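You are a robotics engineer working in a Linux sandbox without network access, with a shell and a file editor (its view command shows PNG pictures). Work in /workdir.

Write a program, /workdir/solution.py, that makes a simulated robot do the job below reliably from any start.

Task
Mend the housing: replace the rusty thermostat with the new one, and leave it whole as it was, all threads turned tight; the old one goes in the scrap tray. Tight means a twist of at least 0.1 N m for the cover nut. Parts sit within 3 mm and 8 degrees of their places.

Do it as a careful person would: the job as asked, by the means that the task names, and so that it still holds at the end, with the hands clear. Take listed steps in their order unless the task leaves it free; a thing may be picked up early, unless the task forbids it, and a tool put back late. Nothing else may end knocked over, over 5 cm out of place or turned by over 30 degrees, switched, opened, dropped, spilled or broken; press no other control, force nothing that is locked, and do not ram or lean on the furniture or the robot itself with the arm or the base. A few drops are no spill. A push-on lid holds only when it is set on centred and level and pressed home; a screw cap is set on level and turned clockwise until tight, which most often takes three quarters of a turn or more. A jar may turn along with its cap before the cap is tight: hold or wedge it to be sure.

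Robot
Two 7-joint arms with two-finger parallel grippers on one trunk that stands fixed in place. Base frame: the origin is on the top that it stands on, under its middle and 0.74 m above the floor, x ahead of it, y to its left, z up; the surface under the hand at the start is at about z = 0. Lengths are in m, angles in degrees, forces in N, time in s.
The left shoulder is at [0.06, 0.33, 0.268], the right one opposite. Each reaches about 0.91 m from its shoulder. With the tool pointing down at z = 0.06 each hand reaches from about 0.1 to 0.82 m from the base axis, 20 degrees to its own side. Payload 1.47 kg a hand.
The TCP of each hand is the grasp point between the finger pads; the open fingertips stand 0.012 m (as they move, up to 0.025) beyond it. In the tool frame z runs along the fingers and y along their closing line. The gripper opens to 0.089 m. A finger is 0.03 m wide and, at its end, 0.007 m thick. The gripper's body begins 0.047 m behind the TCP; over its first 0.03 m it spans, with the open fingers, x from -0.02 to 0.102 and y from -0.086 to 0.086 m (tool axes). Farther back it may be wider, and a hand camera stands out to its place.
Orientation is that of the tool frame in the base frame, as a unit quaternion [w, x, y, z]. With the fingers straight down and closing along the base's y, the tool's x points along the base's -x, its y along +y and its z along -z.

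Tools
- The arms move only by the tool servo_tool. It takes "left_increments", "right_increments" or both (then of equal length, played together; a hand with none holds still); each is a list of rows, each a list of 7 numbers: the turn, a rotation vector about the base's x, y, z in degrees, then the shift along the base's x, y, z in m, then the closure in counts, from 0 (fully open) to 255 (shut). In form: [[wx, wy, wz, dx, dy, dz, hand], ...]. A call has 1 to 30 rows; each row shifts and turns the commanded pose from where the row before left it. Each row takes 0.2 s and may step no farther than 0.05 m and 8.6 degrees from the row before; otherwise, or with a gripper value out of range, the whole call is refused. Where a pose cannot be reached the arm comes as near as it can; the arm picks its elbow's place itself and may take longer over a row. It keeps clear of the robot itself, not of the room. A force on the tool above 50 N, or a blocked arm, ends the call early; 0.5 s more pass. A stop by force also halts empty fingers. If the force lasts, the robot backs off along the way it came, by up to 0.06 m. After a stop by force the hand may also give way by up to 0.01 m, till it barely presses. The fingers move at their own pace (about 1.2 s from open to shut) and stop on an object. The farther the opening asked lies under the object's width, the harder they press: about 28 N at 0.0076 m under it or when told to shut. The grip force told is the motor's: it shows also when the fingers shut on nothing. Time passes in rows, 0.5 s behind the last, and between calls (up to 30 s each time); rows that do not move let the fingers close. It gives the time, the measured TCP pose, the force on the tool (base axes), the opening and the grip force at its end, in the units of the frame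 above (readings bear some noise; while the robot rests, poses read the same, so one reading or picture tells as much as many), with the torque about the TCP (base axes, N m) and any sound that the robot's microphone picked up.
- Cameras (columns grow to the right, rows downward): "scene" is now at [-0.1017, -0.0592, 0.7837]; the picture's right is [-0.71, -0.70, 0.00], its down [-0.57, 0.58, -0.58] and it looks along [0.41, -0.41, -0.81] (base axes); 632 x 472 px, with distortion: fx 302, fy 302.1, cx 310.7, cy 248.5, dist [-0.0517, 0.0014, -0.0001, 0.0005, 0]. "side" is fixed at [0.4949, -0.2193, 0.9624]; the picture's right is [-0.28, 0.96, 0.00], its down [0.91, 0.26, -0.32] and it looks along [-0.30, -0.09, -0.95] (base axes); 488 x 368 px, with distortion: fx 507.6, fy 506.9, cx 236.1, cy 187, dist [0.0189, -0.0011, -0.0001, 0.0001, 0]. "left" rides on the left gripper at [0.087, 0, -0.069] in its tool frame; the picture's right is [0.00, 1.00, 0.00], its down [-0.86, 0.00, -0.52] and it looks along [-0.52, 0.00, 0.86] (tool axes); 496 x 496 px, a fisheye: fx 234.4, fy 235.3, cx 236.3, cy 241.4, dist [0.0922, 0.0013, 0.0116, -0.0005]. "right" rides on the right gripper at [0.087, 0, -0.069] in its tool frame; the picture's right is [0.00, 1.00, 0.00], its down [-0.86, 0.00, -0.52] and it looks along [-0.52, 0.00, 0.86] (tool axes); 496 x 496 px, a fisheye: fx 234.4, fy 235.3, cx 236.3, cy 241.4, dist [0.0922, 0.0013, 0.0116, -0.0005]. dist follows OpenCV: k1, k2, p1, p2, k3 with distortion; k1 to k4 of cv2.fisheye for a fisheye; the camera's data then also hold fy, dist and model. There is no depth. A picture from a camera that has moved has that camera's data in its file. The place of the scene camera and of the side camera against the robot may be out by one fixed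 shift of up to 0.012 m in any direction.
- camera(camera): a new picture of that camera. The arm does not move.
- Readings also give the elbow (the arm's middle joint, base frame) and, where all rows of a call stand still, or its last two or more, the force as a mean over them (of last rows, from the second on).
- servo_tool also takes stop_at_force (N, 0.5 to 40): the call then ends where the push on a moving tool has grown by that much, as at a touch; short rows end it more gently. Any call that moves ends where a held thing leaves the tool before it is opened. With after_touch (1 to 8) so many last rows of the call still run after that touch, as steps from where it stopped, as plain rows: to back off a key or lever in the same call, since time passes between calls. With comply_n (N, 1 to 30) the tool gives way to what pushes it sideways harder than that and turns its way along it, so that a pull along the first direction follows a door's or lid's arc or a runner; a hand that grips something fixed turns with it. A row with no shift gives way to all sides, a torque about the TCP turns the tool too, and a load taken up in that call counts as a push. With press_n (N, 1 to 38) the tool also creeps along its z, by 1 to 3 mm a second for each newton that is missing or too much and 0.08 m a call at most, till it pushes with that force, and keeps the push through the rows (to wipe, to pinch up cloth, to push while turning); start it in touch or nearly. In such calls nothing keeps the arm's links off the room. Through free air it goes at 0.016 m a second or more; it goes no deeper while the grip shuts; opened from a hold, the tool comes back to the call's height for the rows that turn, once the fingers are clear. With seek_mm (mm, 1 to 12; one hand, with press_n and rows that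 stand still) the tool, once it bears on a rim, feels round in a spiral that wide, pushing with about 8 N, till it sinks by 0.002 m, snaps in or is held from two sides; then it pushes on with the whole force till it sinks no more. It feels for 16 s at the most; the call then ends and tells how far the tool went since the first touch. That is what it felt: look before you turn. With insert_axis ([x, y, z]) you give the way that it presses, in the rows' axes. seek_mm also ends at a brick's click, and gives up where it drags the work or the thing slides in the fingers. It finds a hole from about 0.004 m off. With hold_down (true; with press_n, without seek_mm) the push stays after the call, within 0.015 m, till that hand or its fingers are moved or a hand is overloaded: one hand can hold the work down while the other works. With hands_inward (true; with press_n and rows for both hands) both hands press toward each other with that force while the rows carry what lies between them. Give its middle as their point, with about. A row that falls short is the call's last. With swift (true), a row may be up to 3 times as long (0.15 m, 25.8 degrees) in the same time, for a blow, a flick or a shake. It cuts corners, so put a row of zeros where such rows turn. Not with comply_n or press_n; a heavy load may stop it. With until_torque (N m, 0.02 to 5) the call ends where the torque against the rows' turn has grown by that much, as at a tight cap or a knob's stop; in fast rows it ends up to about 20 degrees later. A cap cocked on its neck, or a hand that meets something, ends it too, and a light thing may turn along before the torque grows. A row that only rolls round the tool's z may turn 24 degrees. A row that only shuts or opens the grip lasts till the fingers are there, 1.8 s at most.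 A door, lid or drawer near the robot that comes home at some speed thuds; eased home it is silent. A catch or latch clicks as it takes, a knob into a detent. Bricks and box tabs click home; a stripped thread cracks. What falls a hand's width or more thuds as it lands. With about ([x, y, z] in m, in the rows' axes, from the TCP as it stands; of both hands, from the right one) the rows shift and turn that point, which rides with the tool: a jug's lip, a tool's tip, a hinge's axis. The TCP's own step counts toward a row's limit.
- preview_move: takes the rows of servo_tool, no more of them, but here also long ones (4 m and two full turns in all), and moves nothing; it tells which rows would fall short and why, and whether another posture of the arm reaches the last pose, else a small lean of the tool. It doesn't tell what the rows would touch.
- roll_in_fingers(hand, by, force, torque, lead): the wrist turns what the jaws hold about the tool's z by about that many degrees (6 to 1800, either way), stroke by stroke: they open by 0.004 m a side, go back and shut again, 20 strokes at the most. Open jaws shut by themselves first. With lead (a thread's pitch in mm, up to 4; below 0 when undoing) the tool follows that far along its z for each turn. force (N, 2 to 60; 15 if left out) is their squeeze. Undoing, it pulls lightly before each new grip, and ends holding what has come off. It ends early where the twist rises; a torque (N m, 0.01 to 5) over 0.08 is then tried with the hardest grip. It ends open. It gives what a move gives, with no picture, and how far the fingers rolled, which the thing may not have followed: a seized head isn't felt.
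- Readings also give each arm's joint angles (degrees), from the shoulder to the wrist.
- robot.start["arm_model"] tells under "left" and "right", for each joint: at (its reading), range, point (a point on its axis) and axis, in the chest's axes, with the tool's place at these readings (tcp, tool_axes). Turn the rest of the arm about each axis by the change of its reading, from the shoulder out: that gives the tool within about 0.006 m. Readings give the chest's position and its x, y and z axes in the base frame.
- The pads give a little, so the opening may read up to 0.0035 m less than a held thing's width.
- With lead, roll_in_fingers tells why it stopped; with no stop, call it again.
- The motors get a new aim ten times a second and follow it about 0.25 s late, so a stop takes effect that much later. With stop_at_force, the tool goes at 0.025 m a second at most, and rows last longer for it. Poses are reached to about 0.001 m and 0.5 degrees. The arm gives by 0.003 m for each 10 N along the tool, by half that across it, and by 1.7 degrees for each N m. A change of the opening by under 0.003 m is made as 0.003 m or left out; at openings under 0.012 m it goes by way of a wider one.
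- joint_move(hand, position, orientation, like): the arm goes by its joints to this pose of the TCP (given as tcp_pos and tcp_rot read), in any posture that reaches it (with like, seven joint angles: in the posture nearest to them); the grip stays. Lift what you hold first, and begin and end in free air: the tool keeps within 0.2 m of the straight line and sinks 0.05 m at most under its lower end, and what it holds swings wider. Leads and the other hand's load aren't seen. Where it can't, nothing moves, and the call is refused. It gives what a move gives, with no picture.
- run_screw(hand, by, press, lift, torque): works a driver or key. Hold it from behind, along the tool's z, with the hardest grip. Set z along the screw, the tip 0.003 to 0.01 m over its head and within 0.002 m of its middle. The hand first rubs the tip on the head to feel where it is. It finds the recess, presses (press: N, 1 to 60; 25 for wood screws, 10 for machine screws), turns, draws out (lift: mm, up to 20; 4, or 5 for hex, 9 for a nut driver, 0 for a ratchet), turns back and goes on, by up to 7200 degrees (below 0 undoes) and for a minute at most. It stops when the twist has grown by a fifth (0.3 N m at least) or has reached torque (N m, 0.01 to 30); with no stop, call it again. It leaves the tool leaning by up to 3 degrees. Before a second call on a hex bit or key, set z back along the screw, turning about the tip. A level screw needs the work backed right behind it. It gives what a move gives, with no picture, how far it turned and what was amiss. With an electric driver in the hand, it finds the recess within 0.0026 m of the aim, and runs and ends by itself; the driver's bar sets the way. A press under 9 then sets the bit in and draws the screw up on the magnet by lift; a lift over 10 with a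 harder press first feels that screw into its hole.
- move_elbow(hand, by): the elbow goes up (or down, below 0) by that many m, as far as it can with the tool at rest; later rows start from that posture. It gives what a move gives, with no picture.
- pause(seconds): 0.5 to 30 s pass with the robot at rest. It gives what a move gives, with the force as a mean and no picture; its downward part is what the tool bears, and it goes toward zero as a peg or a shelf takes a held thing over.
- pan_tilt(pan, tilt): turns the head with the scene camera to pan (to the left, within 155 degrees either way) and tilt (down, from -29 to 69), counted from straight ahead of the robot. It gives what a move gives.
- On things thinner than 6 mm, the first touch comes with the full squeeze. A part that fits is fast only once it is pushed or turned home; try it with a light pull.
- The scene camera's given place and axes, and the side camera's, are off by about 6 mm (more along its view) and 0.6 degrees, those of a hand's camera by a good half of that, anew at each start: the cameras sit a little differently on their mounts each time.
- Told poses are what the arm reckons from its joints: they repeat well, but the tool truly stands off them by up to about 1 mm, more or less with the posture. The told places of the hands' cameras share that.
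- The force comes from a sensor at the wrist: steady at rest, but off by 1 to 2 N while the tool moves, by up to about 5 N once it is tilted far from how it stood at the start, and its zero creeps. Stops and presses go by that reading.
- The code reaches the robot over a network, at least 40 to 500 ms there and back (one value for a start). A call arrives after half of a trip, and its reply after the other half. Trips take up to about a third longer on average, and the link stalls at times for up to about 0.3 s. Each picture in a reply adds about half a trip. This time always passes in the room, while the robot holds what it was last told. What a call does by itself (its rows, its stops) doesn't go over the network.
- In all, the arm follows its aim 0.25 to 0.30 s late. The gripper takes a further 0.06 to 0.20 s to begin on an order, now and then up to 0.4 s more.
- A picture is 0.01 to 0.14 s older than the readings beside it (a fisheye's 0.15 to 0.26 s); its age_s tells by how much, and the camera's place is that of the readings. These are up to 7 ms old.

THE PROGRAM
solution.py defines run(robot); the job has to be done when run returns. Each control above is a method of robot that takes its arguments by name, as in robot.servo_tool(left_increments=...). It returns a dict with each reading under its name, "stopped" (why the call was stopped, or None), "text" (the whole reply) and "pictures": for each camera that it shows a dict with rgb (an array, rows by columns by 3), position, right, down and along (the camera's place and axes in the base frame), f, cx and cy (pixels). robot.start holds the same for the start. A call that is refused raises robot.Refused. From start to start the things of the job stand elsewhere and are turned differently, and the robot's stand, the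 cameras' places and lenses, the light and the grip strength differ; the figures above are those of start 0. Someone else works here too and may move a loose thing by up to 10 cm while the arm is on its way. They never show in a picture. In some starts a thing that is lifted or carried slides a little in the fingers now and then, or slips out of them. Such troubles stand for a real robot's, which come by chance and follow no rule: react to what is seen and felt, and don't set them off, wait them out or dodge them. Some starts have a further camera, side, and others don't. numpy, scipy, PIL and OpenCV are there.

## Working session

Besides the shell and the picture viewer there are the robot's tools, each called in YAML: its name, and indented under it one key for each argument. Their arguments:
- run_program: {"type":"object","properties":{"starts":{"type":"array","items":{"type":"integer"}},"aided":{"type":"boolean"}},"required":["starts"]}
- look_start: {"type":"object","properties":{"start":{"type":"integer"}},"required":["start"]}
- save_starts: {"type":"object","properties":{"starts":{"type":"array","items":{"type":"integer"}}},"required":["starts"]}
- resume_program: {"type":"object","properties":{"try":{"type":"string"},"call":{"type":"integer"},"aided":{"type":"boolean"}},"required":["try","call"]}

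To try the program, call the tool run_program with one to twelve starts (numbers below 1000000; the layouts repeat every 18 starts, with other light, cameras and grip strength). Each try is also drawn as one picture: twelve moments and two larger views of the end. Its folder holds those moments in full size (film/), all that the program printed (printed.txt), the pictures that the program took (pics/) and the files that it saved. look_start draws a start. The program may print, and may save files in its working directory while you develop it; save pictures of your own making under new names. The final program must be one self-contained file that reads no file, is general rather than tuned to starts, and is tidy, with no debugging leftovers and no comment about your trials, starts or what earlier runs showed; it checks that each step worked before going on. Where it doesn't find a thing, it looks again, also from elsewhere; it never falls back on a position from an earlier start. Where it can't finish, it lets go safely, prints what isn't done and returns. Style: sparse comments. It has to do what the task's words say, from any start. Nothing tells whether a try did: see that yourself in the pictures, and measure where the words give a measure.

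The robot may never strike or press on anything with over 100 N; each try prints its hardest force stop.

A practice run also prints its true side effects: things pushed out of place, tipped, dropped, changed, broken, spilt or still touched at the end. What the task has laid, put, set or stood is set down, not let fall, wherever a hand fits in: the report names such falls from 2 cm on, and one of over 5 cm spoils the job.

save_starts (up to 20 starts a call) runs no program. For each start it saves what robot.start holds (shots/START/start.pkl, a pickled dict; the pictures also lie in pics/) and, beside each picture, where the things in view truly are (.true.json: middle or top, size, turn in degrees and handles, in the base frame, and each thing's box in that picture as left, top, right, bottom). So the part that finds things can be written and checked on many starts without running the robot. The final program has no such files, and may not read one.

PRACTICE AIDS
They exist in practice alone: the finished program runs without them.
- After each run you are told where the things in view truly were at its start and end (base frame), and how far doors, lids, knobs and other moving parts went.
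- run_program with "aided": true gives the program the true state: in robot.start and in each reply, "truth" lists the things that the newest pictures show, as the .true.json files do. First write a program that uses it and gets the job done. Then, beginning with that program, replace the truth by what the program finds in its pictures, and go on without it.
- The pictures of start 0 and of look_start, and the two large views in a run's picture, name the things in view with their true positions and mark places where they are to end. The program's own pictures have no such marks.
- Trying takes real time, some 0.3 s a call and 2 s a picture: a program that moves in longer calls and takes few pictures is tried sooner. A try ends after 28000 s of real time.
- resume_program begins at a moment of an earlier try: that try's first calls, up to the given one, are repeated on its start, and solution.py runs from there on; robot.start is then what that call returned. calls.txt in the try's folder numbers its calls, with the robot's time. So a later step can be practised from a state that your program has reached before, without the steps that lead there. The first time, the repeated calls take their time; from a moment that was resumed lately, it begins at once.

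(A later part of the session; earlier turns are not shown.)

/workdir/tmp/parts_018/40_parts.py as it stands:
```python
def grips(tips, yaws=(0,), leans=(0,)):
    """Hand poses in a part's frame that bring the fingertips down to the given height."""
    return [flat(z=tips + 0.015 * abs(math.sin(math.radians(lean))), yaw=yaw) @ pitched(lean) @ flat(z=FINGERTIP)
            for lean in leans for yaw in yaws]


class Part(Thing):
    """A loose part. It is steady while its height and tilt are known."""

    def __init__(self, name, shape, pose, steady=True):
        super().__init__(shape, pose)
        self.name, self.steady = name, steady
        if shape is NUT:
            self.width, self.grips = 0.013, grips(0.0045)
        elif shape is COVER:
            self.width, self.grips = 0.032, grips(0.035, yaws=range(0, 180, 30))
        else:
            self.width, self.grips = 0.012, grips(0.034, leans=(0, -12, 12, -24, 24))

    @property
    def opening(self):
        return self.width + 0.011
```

```bash
cd /workdir && cat parts/70_job.py
```

```text
LOOKOUTS = [[(0.28, 0.34, -90), (0.28, 0.06, 0)],
            [(0.4, 0.15, -170), (0.28, 0.3, 90)],
            [(0.2, 0.1, -90), (0.4, 0.5, -90)]]
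TIGHT = 0.2  # N m


def closed_housing(pose):
    return [Thing(HOUSING, pose), Part("cover", COVER, pose @ flat(z=COVER_SEAT))] + [
        Part("nut", NUT, pose @ flat(x, 0, NUT_SEAT, 30)) for x in STUDS]


class Job(Handler):
    def __init__(self, robot):
        super().__init__(robot)
        self.tray = self.cover = self.old = self.new = self.nuts = None
        self.seats, self.found_in_tray, self.tray_checked = {}, 0, False

    def find_housing(self, views):
        """The housing's pose or None. Corrects each camera's mount roughly on the way."""
        def rate(pose, arm):
            things, copies = closed_housing(pose), [copy.copy(view) for view in views[arm]]
            whole = fit(things, copies, [], SLIDING, MOUNT_PLAY, reaches=WIDE)
            return min(whole, likeness(things[1:], copies, things[:1])), things[0].pose, copies[0].mount

        stances, spots = spun(Pose(), 10, 180), grid((0.3, 0), (0.25, 0.65), 0.01)
        rated = [rate(pose, arm) for arm in views for pose in guesses(HOUSING, stances, spots, views[arm], [])]
        pose = best([(ALIKE, None), *rated])[1]
        for arm in views if pose else ():
            alike, _, mount = rate(pose, arm)
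            if alike > ALIKE:
                arm.mount = mount
            for view in views[arm]:
                view.pose = view.told @ arm.mount
        return pose

    def make_out(self, pose, views):
        """Find the other things round the housing. Tells whether all are there."""
        def find(shape, step, spots, play=SLIDING):
            found = seek(shape, spun(Pose(), step, shape.period), spots, views, self.around(), play)
            return found and Thing(shape, found)

        housing, self.cover, *self.nuts = closed_housing(pose)
        self.old = Part("rusty thermostat", OLD, pose @ flat(z=THERMOSTAT_SEAT, yaw=90))
        self.things, self.parts = [housing, *POSTS], [self.cover, self.old, *self.nuts]
        self.first_views = views
        for view in views:
            self.bare |= view.sees(TABLE, []) & (view.shade("wood", TABLE) > 0.5)
        table = grid((0.27, 0), (0.3, 0.7), 0.009)
        leaflet = find(LEAFLET, 5, grid(pose.p, 0.4, 0.015), PUSHED)
        self.tray, rack = find(TRAY, 10, table), find(RACK, 10, grid(pose.p, 0.25, 0.008))
        self.things += filter(None, (leaflet, self.tray, rack))
        new = find(NEW, 20, table, LOOSE)
        self.new = new and Part("new thermostat", NEW, new.pose, steady=False)
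        note("found", [t and (t.pose.p.round(4), round(t.pose.yaw, 1), round(likeness([t], views, self.around(t)), 2)) for t in (housing, leaflet, self.tray, rack, new)])
        return leaflet and self.tray and self.new

    def survey(self):
        views = {}
        for lookouts in LOOKOUTS:
            for arm in self.arms:
                self.use(arm)
                poses = [flat(x, y * arm.outward, CRUISE, yaw * arm.outward) for x, y, yaw in lookouts]
                for view in self.look_from(poses):
                    views.setdefault(arm, []).append(view)
            pose = self.find_housing(views)
            if pose and self.make_out(pose, sum(views.values(), [])):
                break
        for name, thing in (("housing", self.cover), ("scrap tray", self.tray), ("new thermostat", self.new)):
            if not thing:
                raise Trouble(f"the {name} is nowhere to be seen")
        self.housing = self.things[0]
        self.parts.append(self.new)
        self.seats[self.cover] = flat(z=COVER_SEAT)
        self.use(self.arms_for(self.housing.pose.p)[0])

    def stud_under(self, nut):
        """Where along the housing the stud is that the nut sits on, or None."""
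        on = self.housing.pose.inverse() @ nut.pose
        return next((x for x in STUDS if np.linalg.norm(on.p - [x, 0, 0.096]) < 0.007 and on.tilt < 15), None)

    def room_to_turn(self, nut, pose):
        """Take up an arm that can work a nut there. Gives the nut's pose at a stroke's clockwise end, and its span."""
        def has_snagged(choice):
            _, span, low = choice
            return any(nut.has_snagged(low @ flat(yaw=yaw) @ grip) for yaw in (0, span))

        grip = nut.grips[0]
        choices = [(arm, span, low) for arm, span in itertools.product(self.arms_for(pose.p), (180, 120))
                   for low in sorted(spun(pose, 60), key=lambda low: abs(arm.heading(low @ flat(yaw=span / 2))))]
        for arm, span, low in sorted(choices, key=has_snagged):
            hands = [low @ flat(yaw=yaw) @ grip for yaw in range(-30, span + 1, 15)]
            if (arm.heading(hands[0]) + span < 135 and arm.strain(hands[0]) < math.inf
                    and all(self.is_clear(hand, grip.opening, 0.001, nut) for hand in hands)):
                self.use(arm)
                first, last = (hands[i].drawn_back(HOVER) for i in (0, -1))
                if self.way_to(first, hands[0], hands[-1]) and self.way_to(last, first):
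                    return low, span
        raise Trouble("no hand has room to turn the nut")

    def grip_on_stud(self, nut, yaw):
        x = self.stud_under(nut)
        nut.pose = flat(*nut.pose.p, yaw)
        self.refit_housing(self.approach(nut, nut.grips[0]))
        note("nut on stud", (self.housing.pose.inverse() @ nut.pose).p * 1e3, nut.pose.yaw - yaw)
        nut.pose = flat(*self.housing.pose([x, 0, nut.pose.p[2]]), nut.pose.yaw)
        nut.trip = [nut.pose.at_height(THREAD_START)]
        self.take(nut, nut.grips[0])

    def is_threaded(self):
        before = self.arm.aim
        stopped = self.arm.feel(0.005 * UP, 5, 0.0005)
        if not self.is_holding():
            raise Trouble("the nut has slipped out")
        if stopped:
            self.arm.move(before)
        return bool(stopped)

    def regrip(self, nut, by):
        self.load = None
        self.arm.fingers(self.grip.opening)
        if self.arm.screw(by):
            raise Trouble("the hand met something while turning back")
        self.clamp(nut)

    def take_off_nut(self, nut):
        if self.stud_under(nut) is not None:
            low, span = self.room_to_turn(nut, flat(*nut.pose.p, nut.pose.yaw))
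            self.grip_on_stud(nut, low.yaw)
            while True:
                if self.arm.screw(span) or nut.pose.p[2] > THREAD_START + 0.003:
                    raise Trouble("the nut does not come off")
                nut.pose = nut.pose @ flat(z=PITCH * span / 360)
                if nut.pose.p[2] > THREAD_START - 0.0004 and not self.is_threaded():
                    break
                self.regrip(nut, -span)
            self.lift()
        self.park(nut)

    def start_nut(self, nut, x):
        def catches():
            self.arm.screw(-span)
            if self.is_threaded():
                return True
            self.arm.screw(span)
            return False

        low, span = self.room_to_turn(nut, self.housing.pose @ flat(x, 0, THREAD_START, 30))
        place, view = self.fetch(nut, [low @ flat(yaw=span)], [self.arm])
        self.refit_housing([view])
        place = flat(*self.housing.pose([x, 0, THREAD_START]), place.yaw)
        self.lower(place, FEELING_ROUND[:7], catches)
        self.let_go()
        nut.pose, nut.steady = place @ flat(z=-PITCH * span / 360), True

    def comes_tight(self, slack):
        twists = np.zeros(11)
        for i in range(len(twists)):
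            self.arm.screw(-2)
            twists[i] = self.arm.twist - slack
            if (twists >= TIGHT).sum() >= 2 or (twists >= 0.7 * TIGHT).sum() >= 6:
                note("tight", twists[:i + 1], slack)
                return True
        note("not tight", twists, slack)
        return False

    def tighten(self, nut):
        low, span = self.room_to_turn(nut, flat(*nut.pose.p, nut.pose.yaw))
        arm, seat = self.arm, flat(self.stud_under(nut), 0, NUT_SEAT)
        self.grip_on_stud(nut, low.yaw + span)
        start, slack = arm.aim.yaw, [arm.twist]
        while not (arm.screw(-span, 22.5 if nut.pose.p[2] > NUT_SEAT + PITCH else 8, until_torque=0.08)
                   and self.comes_tight(np.median(slack))):
            turned = (start - arm.aim.yaw) % 360
            nut.pose = nut.pose @ flat(z=-PITCH * turned / 360)
            if nut.pose.p[2] < NUT_SEAT - 1.5 * PITCH or len(slack) > 30:
                raise Trouble("the nut does not come tight")
            self.regrip(nut, turned)
            slack.append(arm.twist)
        self.let_go()
        nut.pose, nut.steady = flat(*nut.pose.p[:2], NUT_SEAT, nut.pose.yaw), True
        self.check_seated(nut, seat, [self.look()])

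    def put_on_nut(self, nut):
        if self.stud_under(nut) is None:
            taken = [self.stud_under(other) for other in self.nuts]
            self.start_nut(nut, next(x for x in STUDS if x not in taken))
        self.tighten(nut)

    def check_seated(self, part, seat, views):
        part.home = False
        self.refit_housing(views)
        self.locate(part, views)
        off = (self.housing.pose @ seat).inverse() @ part.pose
        note("seated", part.name, off.p * 1e3, off.yaw)
        if np.linalg.norm(off.p) > 0.002 or part.shape is not NUT and abs(wrap(off.yaw, 180)) > 5:
            raise Trouble(f"the {part.name} does not sit right")
        part.home = True

    def seat(self, part):
        seat = self.seats[part]
        place, view = self.fetch(part, spun(self.housing.pose @ seat, 360 if part is self.cover else 180))
        self.refit_housing([view])
        self.check_seated(part, seat, [self.set_down(Pose(self.housing.pose(seat.p), place.R), FEELING_ROUND)])

    def close(self, cover):
        """Put the cover on, once sure that nothing has knocked the thermostat."""
        if apart(cover.centre, self.new.centre) < 0.06:
            self.park(cover)
        self.check_seated(self.new, self.seats[self.new], self.look_round(self.new.centre, 0.14, (-50, 50)))
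        self.seat(cover)

    def note_seat(self, old):
        """The new thermostat is to sit as the old one does."""
        views = self.look_round(old.centre, 0.14, (-50, 50))
        self.refit_housing(views)
        self.locate(old, views)
        self.seats[self.new] = flat(z=THERMOSTAT_SEAT, yaw=old.pose.yaw - self.housing.pose.yaw)

    def is_scrapped(self, old):
        x, y, _ = self.tray.pose.inverse()(old.centre)
        return abs(x) < 0.05 and abs(y) < 0.035 and old.foot < 0.012

    def lay_in_tray(self, old):
        for _ in range(3):
            place, view = self.fetch(old, spun(self.tray.pose @ flat(z=TRAY_FLOOR), 30))
            if self.follow(self.tray, [view]) and apart(self.tray.pose.p, place.p) < 0.01:
                self.follow(self.tray, [self.set_down(place)])
                return
        raise Trouble("the scrap tray is nowhere to be seen")

    def scrap(self, old):
        """One that has fallen into the tray is set down anew, unless the fingers fail to get it there."""
        if self.new not in self.seats:
            self.note_seat(old)
        self.found_in_tray += self.is_scrapped(old)
        if self.found_in_tray < 3 or not self.is_scrapped(old):
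            self.lay_in_tray(old)
        if not self.is_scrapped(old):
            raise Trouble("the rusty thermostat is not in the tray")
        old.home = True

    def check_tray(self, old):
        old.home = False
        views = self.views_of(old.centre, 0.18)
        self.follow(self.tray, views)
        self.locate(old, views)
        old.home = self.tray_checked = self.is_scrapped(old)

    def is_in_the_way(self, part):
        return apart(part.centre, self.housing.pose.p) < 0.06 + part.shape.radius

    def to_do(self):
        if self.load:
            yield f"set the {self.load.name} down", self.park, self.load
        yield from ((f"find the {part.name}", self.search, part) for part in self.parts if part.lost)
        if not self.new.home:
            yield from (("take a nut off", self.take_off_nut, nut) for nut in self.nuts if self.is_in_the_way(nut))
            if self.is_in_the_way(self.cover):
                yield "take the cover off", self.park, self.cover
        steps = [("put the rusty thermostat in the scrap tray", self.scrap, self.old),
                 ("seat the new thermostat", self.seat, self.new), ("put the cover back on", self.close, self.cover),
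                 *(("put a nut back on and turn it tight", self.put_on_nut, nut) for nut in self.nuts)]
        yield from ((name, step, part) for name, step, part in steps if not part.home)
        if not self.tray_checked:
            yield "check the scrap tray", self.check_tray, self.old

    def work(self):
        self.survey()
        tries = collections.Counter()
        while left := list(self.to_do()):
            name, step, part = left[0]
            note("STEP", name)
            tries[name, part] += 1
            if tries[name, part] > 12:
                raise Trouble(f"could not {name}")
            try:
                step(part)
            except Trouble as trouble:
                note("TROUBLE", trouble)
                print(f"Trying to {name}: {trouble}")
                tries[name, part] += 4 if part.lost else 0
                self.back_off(part)

    def withdraw(self):
        if self.load:
            self.arm.feel(-self.arm.pose.p[2] * UP, 4)
            self.let_go()
        self.go(self.arm.rest, roughly=True)


def run(robot):
    job = Job(robot)
    for stage in (job.work, job.withdraw):
        try:
            stage()
        except Trouble as trouble:
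            print("Stopped:", trouble)
    left = [name for name, _, _ in job.to_do()] if job.housing else ["the whole job"]
    print("Not done: " + "; ".join(left) if left else "The thermostat is replaced and the housing is closed tight.")
```

```bash
cd /workdir && cat parts/60_handler.py parts/40_parts.py
```

```text
FEELING_ROUND = [np.zeros(3), *ring(0.001, sides=6), *ring(0.002, sides=8)]
TILT_COSTS = {0: 0, 20: 20, 35: 35, 65: 165, 100: 200, 140: 300}


class Handler(Finder):
    """Picking parts up and setting them down."""

    def has_room(self, part, grip, pose, margin=0.002):
        stages = (0, grip.opening), (0, grip.width), (HOVER, grip.opening)
        return all(self.is_clear((pose @ grip).drawn_back(by), opening, margin, part) for by, opening in stages)

    def workable(self, part, grip, poses):
        roomy = (pose for pose in poses if self.has_room(part, grip, pose) and not part.has_snagged(pose @ grip))
        for pose in itertools.islice(roomy, 20):
            if self.way_to((pose @ grip).drawn_back(HOVER), pose @ grip):
                return pose
        return None

    def plan(self, part, grips, places, arms):
        """Take up the arm that best gets the part to one of the places. Gives the grip and the place, or None."""
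        def ranked(arm, grip, poses):
            efforts = {pose: arm.strain(pose @ grip) + 10 * apart(pose.p, part.pose.p) for pose in poses}
            poses = sorted((pose for pose in poses if efforts[pose] < math.inf), key=efforts.get)
            return min(efforts.values(), default=math.inf), poses

        options = []
        for arm, grip in [(self.arm, self.grip)] if self.load else itertools.product(arms, grips):
            effort, starts = (0, [part.pose]) if self.load else ranked(arm, grip, part.twins())
            more, ends = ranked(arm, grip, places if starts else [])
            if ends:
                change = 0 if arm is self.arm else 2 - 2 * len(part.snags)
                options.append((effort + more + change, arm, grip, starts, ends))
        options.sort(key=lambda option: option[0])
        for _, arm, grip, starts, ends in sorted(options, key=lambda option: option[1] is not options[0][1]):
            self.use(arm)
            start = part.pose if self.load else self.workable(part, grip, starts)
            place = start and self.workable(part, grip, ends)
            if place:
                part.pose = start
                return grip, place
        return None

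    def is_holding(self):
        return self.arm.width > 0.5 * self.grip.width

    def clamp(self, part):
        if abs(self.arm.fingers(SHUT) - self.grip.width) > 0.003:
            raise Trouble(f"the fingers did not get hold of the {part.name}")
        self.load = part

    def approach(self, part, grip):
        part.snags.append(part.pose @ grip)
        self.arm.raise_elbow()
        self.spread(grip.opening)
        return self.inspect(part, grip)

    def take(self, part, grip):
        arm, goal = self.arm, part.pose @ grip
        if not self.has_room(part, grip, part.pose, 0):
            raise Trouble(f"the hand has no room at the {part.name}")
        axis = goal.R[:, 2]
        arm.settle(goal.drawn_back(0.03))
        arm.feel(axis * (axis @ (goal.p - arm.pose.p)), 5, 0.003)
        if axis @ (arm.pose.p - goal.p) > 0.0025:
            raise Trouble(f"the fingers met something at the {part.name}")
        self.grip, part.home = grip, False
        self.clamp(part)
        part.snags = []
        self.sightings.clear()
        self.hold = grip.inverse().shifted(arm.pose.inverse()(goal.p) * [1, 0, 1])

    def lift(self):
        if self.arm.feel(HOVER * UP, 12, 0.003):
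            raise Trouble(f"the {self.load.name} did not come up")
        self.load.pose = self.arm.pose @ self.hold

    def check_hold(self, view):
        """Follow the part if it has slid in the fingers. Gives how far."""
        part, scene = self.load, self.around(self.load)
        if not self.is_holding():
            raise Trouble(f"the {part.name} has slipped out")
        slides = np.outer(np.arange(-28, 1), 0.001 * UP)
        seen = Thing(part.shape, part.pose.shifted(slides[edge_match(part, [view], scene, slides).argmax()]))
        alike = fit([seen], [view], scene, (0.0005, 0, 0.003, 0, 3, 3), axes=view.hand.R, reaches=FINE)
        slid = part.centre[2] - seen.centre[2]
        note("hold", part.name, alike, likeness([part], [view], scene), view.hand.R.T @ (seen.centre - part.centre) * 1e3, turn_vector(part.pose.R.T @ seen.pose.R))
        if slid < 0.0015 or alike < likeness([part], [view], scene) + 0.08:
            return 0.0
        part.pose, self.hold = seen.pose, view.hand.inverse() @ seen.pose
        return slid

    def lower(self, place, offsets=HERE, is_home=None):
        """Bring the load down till it bears, feeling round the place if it comes to rest too high."""
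        arm, part, height = self.arm, self.load, min(0.045, self.load.pose.p[2] - place.p[2])
        for offset in offsets:
            goal = place.shifted(offset) @ self.hold.inverse()
            arm.settle(goal.shifted(height * UP))
            stopped = height > 0.01 and arm.feel((0.006 - height) * UP, 5) or arm.feel(-0.03 * UP, 4, 0.001)
            height = arm.pose.p[2] - goal.p[2]
            note("lower", part.name, offset * 1e3, height * 1e3, (arm.pose.p - goal.p) * 1e3)
            if not stopped or not self.is_holding():
                break
            if is_home() if is_home else height < (0.0017 if len(offsets) > 1 else 0.008):
                return
            height = max(height, 0) + 0.005
            arm.move(arm.aim.at_height(goal.p[2] + height))
            height -= self.check_hold(self.look())
        raise Trouble(f"the {part.name} did not go into its place")

    def let_go(self):
        part, arm = self.load, self.arm
        part.pose, self.load = arm.pose @ self.hold, None
        arm.fingers(self.grip.opening)
        if arm.feel(HOVER * arm.aim.R[:, 2], 8, 0.005):
            raise Trouble(f"the fingers caught on the {part.name}")

    def carry(self, part, grip, place):
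        """Pick the part up and hold it over the place. Gives a view of it there."""
        if not self.load:
            self.approach(part, grip)
            part.trip = [part.pose, place]
            self.take(part, grip)
            self.lift()
            if self.check_hold(self.look()) > 0.007:
                self.lower(part.trip[0], FEELING_ROUND[:7])
                self.let_go()
                raise Trouble(f"the {part.name} was sliding out of the fingers")
        self.go((place @ self.hold.inverse()).shifted(HOVER * UP))
        view = self.look()
        self.check_hold(view)
        return view

    def can_grip(self, part, grip):
        hand = Thing(hand_shape(round(grip.width + 0.003, 3)), part.pose @ grip)
        return hand.pose.tilt < STEEPEST and not hand.meets(part, 0) and self.has_room(part, grip, part.pose)

    def rescue(self, part, arms):
        """Take a part that lies awkwardly however it can be had, and set it down more upright for the arms."""
        grips = ((grip, 3000 * depth + 20 * self.has_room(part, grip, part.pose, 0.006))
                 for grip, depth in part.makeshift_grips() if self.can_grip(part, grip))
        options = []
        for (grip, worth), tilt in itertools.product([(self.grip, 0)] if self.load else grips, TILT_COSTS):
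            stance, gap = part.stance(grip, tilt)
            lean = max((part.pose @ grip).tilt, (stance @ grip).tilt)
            if lean < STEEPEST and gap < 0.013:
                options.append((worth - TILT_COSTS[tilt] - lean - 2000 * gap, (grip, stance)))
        spots = self.free_spots(part, self.housing.pose.p, arms, 0.08)
        for grip, stance in best_of(options, 400):
            if planned := self.plan(part, [grip], [spot @ stance for spot in spots], self.arms):
                note("rescue", part.name, part.pose.tilt, len(options), 0, round(stance.tilt), round(Thing(part.shape, stance).foot * 1e3), grip.width, round((part.pose @ grip).tilt), round((stance @ grip).tilt))
                self.carry(part, *planned)
                self.lower(planned[1], is_home=lambda: True)
                self.let_go()
                return self.search(part)
        note("rescue", part.name, part.pose.tilt, len(options))
        raise Trouble(f"no hand can get at the {part.name}")

    def fetch(self, part, places, arms=None):
        """Bring the part over one of the places. Gives that place and a view of it."""
        for _ in range(4):
            planned = self.plan(part, part.grips, places, arms or self.arms)
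            if planned:
                return planned[1], self.carry(part, *planned)
            self.rescue(part, arms or self.arms)
        raise Trouble(f"no hand can take the {part.name} there")

    def set_down(self, place, offsets=HERE):
        part = self.load
        self.lower(place, offsets)
        self.let_go()
        part.pose, part.steady = place, True
        view = self.look()
        self.locate(part, [view])
        return view

    def park(self, part):
        place, view = self.fetch(part, self.free_spots(part, part.pose.p, [self.arm] if self.load else self.arms))
        cells = np.flatnonzero(apart(TABLE, place.p) < part.shape.radius + 0.01)
        self.bare[cells] = False
        cells = cells[view.sees(TABLE[cells], self.around())]
        covered = cells[view.shade("wood", TABLE[cells]) < 0.3]
        note("park", len(covered), len(cells))
        if len(covered) > 3 + 0.15 * len(cells):
            raise Trouble("something lies where the table was bare")
        self.set_down(place)

    def back_off(self, part):
        """Get the hand clear after a mishap; it keeps only what comes along freely."""
        arm = self.arm
        arm.wait()
        if self.load:
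            stuck = not self.is_holding() or arm.aim.p[2] < 0.22 and arm.feel(0.02 * UP, 8)
            self.load.pose = arm.pose @ self.hold
            if not stuck:
                return
            self.load = None
        part.lost, part.steady = True, False
        if arm.opening == SHUT:
            arm.fingers(max(arm.width + 0.011, self.grip.opening))
        if arm.aim.p[2] < 0.17:
            arm.feel(HOVER * arm.aim.R[:, 2], 10, 0.005)
class Grip(Pose):
    """A hand pose in a part's frame, given by its fingertips, and the part's width between the fingers."""

    def __init__(self, tips, width, play=0.011):
        super().__init__(tips(fingertip(width) * UP), tips.R)
        self.width, self.opening = width, width + play


def grips_from_above(z, width, yaws=(0,), leans=(0,)):
    return [Grip(flat(z=z + 0.015 * abs(math.sin(math.radians(lean))), yaw=yaw) @ pitched(lean), width)
            for lean, yaw in itertools.product(leans, yaws)]


class Part(Thing):
    """A loose part. It is steady while its height and tilt are known, and home once it is where it is to end.

    Its waists (height, width, whether round) are where it can be gripped when it lies askew.
    """

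    def __init__(self, name, shape, pose, steady=True):
        super().__init__(shape, pose)
        self.name, self.steady = name, steady
        self.home = self.lost = False
        self.trip, self.snags = [], []
        if shape is NUT:
            self.grips = grips_from_above(0.0045, 0.013)
            self.waists = [(0.0015, 0.0168, True), (0.0105, 0.014, True)]
        elif shape is COVER:
            self.grips = grips_from_above(0.032, 0.032, yaws=range(0, 360, 30))
            self.waists = [(0.052, 0.032, True), (0.005, 0.07, False)]
        else:
            self.grips = grips_from_above(0.0355, 0.012, leans=(0, -12, 12, -24, 24))
            self.waists = [(0.028, 0.0535, True), (0.01, 0.031, True), (0.005, 0.031, True), (0.042, 0.012, False)]

    def seen_at(self, pose):
        self.pose = pose.shifted(-min(0.0, Thing(self.shape, pose).foot) * UP)

    def has_snagged(self, hand):
        return any(np.abs(hand(CAMERA.centre) - snag(CAMERA.centre)).max() < 0.008 for snag in self.snags)

    def twins(self):
        """The poses that count as its present one; the cover has to stay the same way round."""
        return [self.pose] if self.shape is COVER else spun(self.pose, self.shape.period)

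    def makeshift_grips(self):
        """Grips across the waists, on the cover's lip or anyhow on a nut, each with its depth on the pads."""
        for z, width, is_round in self.waists:
            yaws = bearing(UP @ self.pose.R) + np.arange(0, 360, 20) if is_round else range(0, 360, self.shape.period)
            for yaw, pitch, depth in itertools.product(yaws, range(5, 180, 10), (0.011, 0.007, 0.004)):
                for x, flip in itertools.product((0, 0.015 - depth, depth - 0.015), (0, 180)):
                    yield Grip(flat(z=z, yaw=yaw) @ pitched(pitch) @ flat(x, 0, -depth, flip), width, 0.009), depth
        if self.shape is COVER:
            for yaw, flip in itertools.product(range(0, 360, 5), (-90, 90)):
                yield Grip(flat(z=LIP / 2, yaw=yaw) @ pitched(90) @ flat(z=0.028, yaw=flip), LIP, 0.009), 0.004
        if self.shape is NUT:
            level = self.pose.inverse() @ Pose(self.centre)
            for around, pitch, x in itertools.product(spun(level, 15), range(-45, 46, 15), (0, -0.012, 0.012)):
                yield Grip(around @ pitched(pitch) @ flat(x, 0, -0.004), 0.0153, 0.01), -0.1

    def stance(self, grip, tilt):
        """The part at that tilt, as low over the origin as the fingers allow, and the gap left under it."""
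        body = Thing(self.shape, Pose(R=turn(-tilt * unit(grip.lean))))
        lowest = min(body.foot, Thing(hand_shape(round(grip.opening, 3)), body.pose @ grip).foot - 0.002)
        return body.pose.shifted(-np.array([*body.centre[:2], lowest])), body.foot - lowest
```

```bash
cd /workdir && cat parts/55_finder.py; ls runs | tail -30; ls runs/030_start230; cat runs/030_start230/log.txt | head -60
```

```text
class Finder(Bench):
    """Keeping track of the loose parts."""

    def __init__(self, robot):
        super().__init__(robot)
        self.first_views, self.sightings = [], {}
        self.bare = np.zeros(len(TABLE), bool)

    def locate(self, part, views):
        period, scene = part.shape.period, self.around(part)
        stances = spun(part.pose @ flat(yaw=-period / 2), 15, period) if part.pose.tilt < 30 else [part.pose]
        pose = seek(part.shape, stances, HERE, views, scene, SLIDING if part.steady else LOOSE, [part.pose])
        if not pose or likeness([Thing(part.shape, pose)], views[-1:], scene) < 0.8 * ALIKE:
            raise Trouble(f"the {part.name} is not where it was")
        part.seen_at(pose)
        ledge = min(LEDGES, key=lambda z: abs(z - pose.p[2]))
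        if not part.steady and pose.tilt < 5 and abs(ledge - pose.p[2]) < 0.002:
            part.pose, part.steady = flat(*part.centre[:2], ledge, pose.yaw), True
            fit([part], views, scene, SLIDING)

    def inspect(self, part, grip):
        poised = (part.pose @ grip).drawn_back(HOVER)
        aside = [flat(*part.centre[:2], part.centre[2] + 0.1, poised.yaw + swing) for swing in (-70, 70)]
        aside.sort(key=lambda pose: abs(self.arm.heading(pose) - self.arm.heading(self.arm.aim)))
        aside += [pose @ flat(x, 0, z) for x, z in ((0, 0.08), (-0.08, 0.04)) for pose in aside]
        views = [] if part.steady else list(self.sightings.get(part) or itertools.islice(self.look_from(aside), 1))
        self.go(poised)
        views.append(self.look())
        self.locate(part, views)
        return views

    def follow(self, thing, views):
        """Keep track of the tray or the leaflet, which are light enough to be pushed. Tells whether it shows."""
        scene, before = self.around(thing), thing.pose
        if likeness([thing], views, scene) > CONVINCING or fit([thing], views, scene, PUSHED, reaches=WIDE) > 0.5:
            return True
        thing.pose = before
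        views = self.look_round(self.housing.pose.p, CRUISE)
        stances = spun(flat(yaw=before.yaw - 90), 5, 180)
        found = seek(thing.shape, stances, grid(before.p, 0.15, 0.01), views, scene, PUSHED, [before])
        thing.pose = found or before
        note("follow", found and (found.p - before.p) * 1e3)
        return found is not None

    def views_of(self, point, z):
        for arm in self.arms_for(point):
            self.use(arm)
            views = self.look_round(point, z)
            if len(views) > 1:
                return views
        return []

    def could_lie_there(self, thing, scene):
        borne = thing.foot < 0.012 or any(thing.meets(other, 0.004) for other in scene if other.shape is not LEAFLET)
        buried = thing.shape in (COVER, NUT) and any(other.touches(thing.centre[None], -0.005)[0] for other in scene
                                                     if other in self.things or other in self.assembly())
        doubled = any(np.linalg.norm(thing.centre - other.centre) < 0.012 for other in scene if other in self.parts)
        return -0.004 < thing.foot < 0.125 and borne and not buried and not doubled

    def is_foreign(self, thing):
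        """Whether it is some other nut, which has been on the table all along."""
        return thing.shape is NUT and apart(thing.centre, self.housing.pose.p) > 0.12 and any(
            colour_match(NUT, thing.pose, [view])[0] > 0.5 and likeness([thing], [view], []) > 0.2
            for view in self.first_views)

    def recognise(self, part, poses, views):
        def rate(start):
            thing = Thing(part.shape, start)
            score = merit(thing, views, scene, TUMBLED, NARROW if part.shape is NUT else WIDE[2:])
            shows = likeness([thing], views, []) > 0.6 * ALIKE and colour_match(part.shape, thing.pose, views)[0] > 0.2
            credible = shows and self.could_lie_there(thing, scene) and not self.is_foreign(thing)
            return score if credible else 0.0, thing.pose

        scene = self.around(part)
        starts = (pose @ flat(yaw=yaw) for pose in best_of(map(rate, poses), 3) for yaw in (-20, -7, 0, 7, 20))
        score, pose = best(map(rate, starts))
        note("recognise", part.name, pose(part.shape.centre) * 1e3, pose.tilt, score)
        return pose if score > CONVINCING else None

    def leads(self, part):
        """Points where the part may be, near its last place first, each with a likely pose or None and its views."""
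        def is_near(lead, points):
            return any(apart(lead, point) < 0.03 for point in points)

        shape, scene, last = part.shape, self.around(part), part.centre
        tried, fellows = [], [other.centre for other in scene if other.shape is shape]
        for place in [last, *sorted(grid(MIDDLE, (0.2, 0.4), 0.2)[::2], key=lambda place: apart(place, last))]:
            views = self.views_of(place, 0.2)
            if not views:
                continue
            for thing in self.things if place is last else ():
                if thing.shape in (TRAY, LEAFLET) and apart(thing.centre, last) < thing.shape.radius + 0.2:
                    self.follow(thing, views)
            if pose := self.recognise(part, [part.pose, *part.trip], views):
                yield pose(shape.centre), pose, views
            fresh = (lead for lead in patches(shape, place, 0.32, views, scene, self.first_views)
                     if lead[0] > REARMOST and not is_near(lead, tried))
            for lead in sorted(itertools.islice(fresh, 4), key=lambda lead: is_near(lead, fellows)):
                tried.append(lead)
                yield lead, None, views
            if place is last and part.foot < 0.04:
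                yield last, part.pose, views

    def search(self, part):
        """Look for a part that has fallen or been moved, following each lead from close by."""
        shape = part.shape
        part.lost, part.steady = True, False
        for lead, likely, wide in self.leads(part):
            note("lead", lead * 1e3, bool(likely))
            views = self.views_of(lead, lead[2] + shape.radius + 0.08) or wide
            centres = [lead] if likely else patches(shape, lead, 0.06, views, self.around(part), self.first_views)
            for centre in itertools.islice(centres, 2):
                if pose := self.recognise(part, filter(None, [likely, *tumbled(shape, centre, views)]), views):
                    part.seen_at(max(spun(pose, shape.period), key=lambda twin: twin.R[:, 0] @ part.pose.R[:, 0]))
                    part.lost, self.sightings[part] = False, views
                    return
        raise Trouble(f"the {part.name} is nowhere to be seen")

    def free_spots(self, part, near, arms, room=0.04):
        taken = np.vstack([TABLE[~self.bare]] + [thing.pose(thing.shape.points) for thing in self.around(part)])
        spots = grid((0.26, 0), (0.24, 0.66), 0.03)
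        rooms = KDTree(taken[:, :2]).query(spots[:, :2])[0]
        rated = [(10 * min(free, room) - apart(spot, near), Pose(spot)) for spot, free in zip(spots, rooms)
                 if free > max(0.04, part.shape.radius + 0.015)
                 and any(arm.strain(arm.headed(spot + 0.1 * UP, 0)) < 9 for arm in arms)]
        return [pose for spot in best_of(rated, 30) for pose in spun(spot, 30)]
028_start210
028_start211
028_start212
028_start213
028_start214
028_start215
029_start146
029_start147
029_start148
029_start149
029_start150
029_start151
029_start152
029_start153
029_start154
029_start155
029_start158
029_start159
030_start216
030_start217
030_start218
030_start219
030_start220
030_start221
030_start222
030_start225
030_start228
030_start230
030_start231
030_start232
calls.txt
film.png
log.txt
printed.txt
solution.py
1 preview right right hand would fall short: row 9, 10, 11, 12, 13, 14, 15, 16, 17 (row 9: the arm would meet the robot's body; short by 0.007 m and 4.0 degrees; another posture of the a
2 preview right right hand would fall short: row 13, 14, 15, 16, 17, 18, 19, 20, 21, 22, 23, 24, 25, 26, 27 (row 13: the arm would meet the robot's body; short by 0.009 m and 11.0 degree
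3 preview right right hand would fall short: row 9, 10, 11, 12, 13, 14, 15, 16, 17, 18, 19, 20, 21, 22, 23 (row 9: the arm would meet the robot's body; short by 0.001 m and 9.0 degrees; 
4 preview right right hand would fall short: row 9, 10, 11, 12, 13, 14, 15, 16, 17, 18, 19, 20, 21, 22, 23 (row 9: the arm would meet the robot's body; short by 0.001 m and 7.0 degrees; 
5 preview right right hand would fall short: row 9, 10, 11, 12, 13, 14, 15, 16, 17, 18, 19, 20, 21, 22, 23 (row 9: the arm would meet the robot's body; short by 0.001 m and 9.0 degrees; 
6 preview right right hand would fall short: row 9, 10, 11, 12, 13, 14, 15, 16, 17, 18, 19, 20, 21, 22, 23 (row 9: the arm would meet the robot's body; short by 0.001 m and 7.0 degrees; 
7 preview right right hand would fall short: row 9, 10, 11, 12, 13, 14, 15, 16, 17, 18, 19, 20, 21, 22, 23 (row 9: the arm would meet the robot's body; short by 0.001 m and 11.0 degrees;
8 preview right right hand would fall short: row 9, 10, 11, 12, 13, 14, 15, 16, 17, 18, 19, 20, 21, 22, 23 (row 9: the arm would meet the robot's body; short by 0.001 m and 11.0 degrees;
9 preview right right hand would fall short: row 11, 12, 13, 14, 15, 16, 17, 18, 19, 20, 21, 22, 23, 24, 25 (row 11: the arm would meet the robot's body; short by 0.001 m and 8.0 degrees
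10 preview right right hand would fall short: row 11, 12, 13, 14, 15, 16, 17, 18, 19, 20, 21, 22, 23, 24, 25 (row 11: the arm would meet the robot's body; short by 0.001 m and 8.0 degrees
11 preview right right hand would fall short: row 9, 10, 11, 12, 13, 14, 15, 16, 17, 18, 19, 20, 21, 22, 23 (row 9: the arm would meet the robot's body; short by 0.001 m and 13.0 degrees;
12 preview right right hand would fall short: row 9, 10, 11, 12, 13, 14, 15, 16, 17, 18, 19, 20, 21, 22, 23 (row 9: the arm would meet the robot's body; short by 0.002 m and 13.0 degrees;
13 preview right every row is in reach
14 servo r n8 g0 {'stop_at_force': 4} t 4.7 [0.2821, -0.3327, 0.3703] yaw 0.1 tilt 0.2 F [-0.2, 0.2, 0.3] Tz 0.0 w 0.0888 0.1 j [63, -63, -28, 130, -26, 108, -140] 
15 move_ r  {'by': 0.2} t 6.4 [0.282, -0.3327, 0.3708] yaw 0.1 tilt 0.2 F [-0.1, 0.1, 0.1] Tz 0.0 w 0.0888 0.1 j [11, -49, -6, 132, -5, 97, -174] right hand out of reach, approached as far as the arm can: row 1
16 preview right right hand would fall short: row 10, 11, 12, 13, 14, 15, 16, 17 (row 10: the arm would meet the robot's body; short by 0.016 m and 8.0 degrees; another posture of the arm
17 preview right right hand would fall short: row 13, 14, 15, 16, 17, 18, 19, 20, 21, 22, 23, 24, 25, 26, 27 (row 13: the arm would meet the robot's body; short by 0.009 m and 11.0 degree
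18 preview right right hand would fall short: row 12, 13, 14, 15, 16, 17, 18, 19, 20, 21, 22, 23, 24, 25, 26 (row 12: the arm would meet the robot's body; short by 0.002 m and 14.0 degree
19 preview right right hand would fall short: row 12, 13, 14, 15, 16, 17, 18, 19, 20, 21, 22, 23, 24, 25, 26 (row 12: the arm would meet the robot's body; short by 0.002 m and 14.0 degree
20 preview right right hand would fall short: row 12, 13, 14, 15, 16, 17, 18, 19, 20, 21, 22, 23, 24, 25, 26 (row 12: the arm would meet the robot's body; short by 0.001 m and 12.0 degree
21 preview right right hand would fall short: row 11, 12, 13, 14, 15, 16, 17, 18, 19, 20, 21, 22, 23, 24, 25, 26 (row 11: the arm would meet the robot's body; short by 0.0 m and 3.0 degre
22 preview right right hand would fall short: row 12, 13, 14, 15, 16, 17, 18, 19, 20, 21, 22, 23, 24, 25, 26 (row 12: the arm would meet the robot's body; short by 0.002 m and 12.0 degree
23 preview right right hand would fall short: row 11, 12, 13, 14, 15, 16, 17, 18, 19, 20, 21, 22, 23, 24, 25, 26 (row 11: the arm would meet the robot's body; short by 0.0 m and 3.0 degre
24 preview right right hand would fall short: row 12, 13, 14, 15, 16, 17, 18, 19, 20, 21, 22, 23, 24, 25, 26 (row 12: the arm would meet the robot's body; short by 0.001 m and 9.0 degrees
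25 preview right right hand would fall short: row 12, 13, 14, 15, 16, 17, 18, 19, 20, 21, 22, 23, 24, 25, 26 (row 12: the arm would meet the robot's body; short by 0.002 m and 15.0 degree
26 preview right right hand would fall short: row 12, 13, 14, 15, 16, 17, 18, 19, 20, 21, 22, 23, 24, 25, 26 (row 12: the arm would meet the robot's body; short by 0.001 m and 9.0 degrees
27 preview right right hand would fall short: row 12, 13, 14, 15, 16, 17, 18, 19, 20, 21, 22, 23, 24, 25, 26 (row 12: the arm would meet the robot's body; short by 0.002 m and 15.0 degree
28 preview right every row is in reach
29 servo r n9 g0 {'stop_at_force': 4} t 11.4 [0.2419, -0.3328, 0.3705] yaw 0.1 tilt 0.2 F [-0.3, -0.2, 0.0] Tz -0.01 w 0.0888 0.0 j [29, -59, -13, 135, -11, 104, -160] 
30 move_ r  {'by': 0.2} t 12.6 [0.2422, -0.3328, 0.3706] yaw 0.1 tilt 0.2 F [-0.1, -0.1, 0.1] Tz 0.0 w 0.0888 0.0 j [22, -58, -10, 135, -9, 103, -166] right hand out of reach, approached as far as the arm can: row 1
31 preview right right hand would fall short: row 10, 11, 12, 13, 14, 15, 16, 17 (row 10: the arm would meet the robot's body; short by 0.01 m and 5.0 degrees; another posture of the arm 
32 preview right right hand would fall short: row 14, 15, 16, 17, 18, 19, 20, 21, 22, 23, 24, 25, 26, 27, 28 (row 14: the arm would meet the robot's body; short by 0.009 m and 11.0 degree
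33 preview right right hand would fall short: row 11, 12, 13, 14, 15, 16, 17, 18, 19, 20, 21, 22 (row 11: the arm would meet the robot's body; short by 0.002 m and 16.0 degrees; another p
34 preview right right hand would fall short: row 12, 13, 14, 15, 16, 17, 18, 19, 20, 21, 22, 23, 24, 25, 26, 27 (row 12: the arm would meet the robot's body; short by 0.0 m and 4.0 degre
35 preview right right hand would fall short: row 11, 12, 13, 14, 15, 16, 17, 18, 19, 20, 21, 22 (row 11: the arm would meet the robot's body; short by 0.002 m and 16.0 degrees; another p
36 preview right right hand would fall short: row 12, 13, 14, 15, 16, 17, 18, 19, 20, 21, 22, 23, 24, 25, 26, 27 (row 12: the arm would meet the robot's body; short by 0.001 m and 4.0 deg
37 preview right right hand would fall short: row 13, 14, 15, 16, 17, 18, 19, 20, 21, 22, 23, 24, 25, 26, 27 (row 13: the arm would meet the robot's body; short by 0.001 m and 11.0 degree
38 preview right right hand would fall short: row 13, 14, 15, 16, 17, 18, 19, 20, 21, 22, 23, 24, 25, 26, 27 (row 13: the arm would meet the robot's body; short by 0.002 m and 11.0 degree
39 preview right right hand would fall short: row 12, 13, 14, 15, 16, 17, 18, 19, 20, 21, 22, 23, 24, 25, 26, 27 (row 12: the arm would meet the robot's body; short by 0.001 m and 5.0 deg
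40 preview right right hand would fall short: row 12, 13, 14, 15, 16, 17, 18, 19, 20, 21, 22, 23, 24, 25, 26 (row 12: the arm would meet the robot's body; short by 0.001 m and 6.0 degrees
41 preview right right hand would fall short: row 13, 14, 15, 16, 17, 18, 19, 20, 21, 22, 23, 24, 25, 26, 27 (row 13: the arm would meet the robot's body; short by 0.001 m and 8.0 degrees
42 preview right right hand would fall short: row 13, 14, 15, 16, 17, 18, 19, 20, 21, 22, 23, 24, 25, 26, 27 (row 13: the arm would meet the robot's body; short by 0.001 m and 8.0 degrees
43 preview right every row is in reach
44 servo r n9 g0 {'stop_at_force': 4} t 17.5 [0.2819, -0.3326, 0.3713] yaw 0.1 tilt 0.1 F [0.0, 0.1, 0.0] Tz 0.0 w 0.0888 0.1 j [31, -52, -16, 131, -13, 99, -161] 
45 move_ r  {'by': 0.2} t 18.7 [0.2817, -0.3326, 0.3711] yaw 0.1 tilt 0.1 F [0.0, 0.2, -0.2] Tz 0.0 w 0.0888 0.0 j [23, -51, -12, 132, -10, 98, -166] right hand out of reach, approached as far as the arm can: row 1
46 preview right right hand would fall short: row 9, 10, 11, 12, 13, 14, 15, 16, 17 (row 9: the arm would meet the robot's body; short by 0.008 m and 4.0 degrees; another posture of the a
47 preview right right hand would fall short: row 13, 14, 15, 16, 17, 18, 19, 20, 21, 22, 23, 24, 25, 26, 27 (row 13: the arm would meet the robot's body; short by 0.009 m and 11.0 degree
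48 preview right right hand would fall short: row 10, 11, 12, 13, 14, 15, 16, 17, 18, 19, 20, 21, 22 (row 10: the arm would meet the robot's body; short by 0.002 m and 14.0 degrees; anoth
49 preview right right hand would fall short: row 10, 11, 12, 13, 14, 15, 16, 17, 18, 19, 20, 21, 22 (row 10: the arm would meet the robot's body; short by 0.002 m and 14.0 degrees; anoth
50 preview right right hand would fall short: row 12, 13, 14, 15, 16, 17, 18, 19, 20, 21, 22, 23, 24, 25, 26 (row 12: the arm would meet the robot's body; short by 0.001 m and 12.0 degree
51 preview right right hand would fall short: row 9, 10, 11, 12, 13, 14, 15, 16, 17, 18, 19, 20, 21 (row 9: the arm would meet the robot's body; short by 0.0 m and 4.0 degrees; another po
52 preview right right hand would fall short: row 12, 13, 14, 15, 16, 17, 18, 19, 20, 21, 22, 23, 24, 25, 26 (row 12: the arm would meet the robot's body; short by 0.002 m and 12.0 degree
53 preview right right hand would fall short: row 9, 10, 11, 12, 13, 14, 15, 16, 17, 18, 19, 20, 21 (row 9: the arm would meet the robot's body; short by 0.0 m and 3.0 degrees; another po
54 preview right right hand would fall short: row 10, 11, 12, 13, 14, 15, 16, 17, 18, 19, 20, 21, 22 (row 10: the arm would meet the robot's body; short by 0.001 m and 9.0 degrees; anothe
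55 preview right right hand would fall short: row 10, 11, 12, 13, 14, 15, 16, 17, 18, 19, 20, 21 (row 10: the arm would meet the robot's body; short by 0.002 m and 16.0 degrees; another p
56 preview right right hand would fall short: row 10, 11, 12, 13, 14, 15, 16, 17, 18, 19, 20, 21, 22 (row 10: the arm would meet the robot's body; short by 0.001 m and 9.0 degrees; anothe
57 preview right right hand would fall short: row 10, 11, 12, 13, 14, 15, 16, 17, 18, 19, 20, 21 (row 10: the arm would meet the robot's body; short by 0.002 m and 16.0 degrees; another p
58 preview right every row is in reach
59 servo r n9 g0 {'stop_at_force': 4} t 23.6 [0.2421, -0.3327, 0.3711] yaw 0.1 tilt 0.2 F [-0.1, 0.2, 0.1] Tz 0.0 w 0.0888 0.1 j [31, -59, -14, 134, -12, 104, -159] 
60 move_ r  {'by': 0.2} t 24.8 [0.2422, -0.3328, 0.371] yaw 0.1 tilt 0.2 F [-0.4, 0.2, 0.1] Tz 0.0 w 0.0888 0.1 j [24, -58, -11, 135, -10, 103, -164] right hand out of reach, approached as far as the arm can: row 1
```

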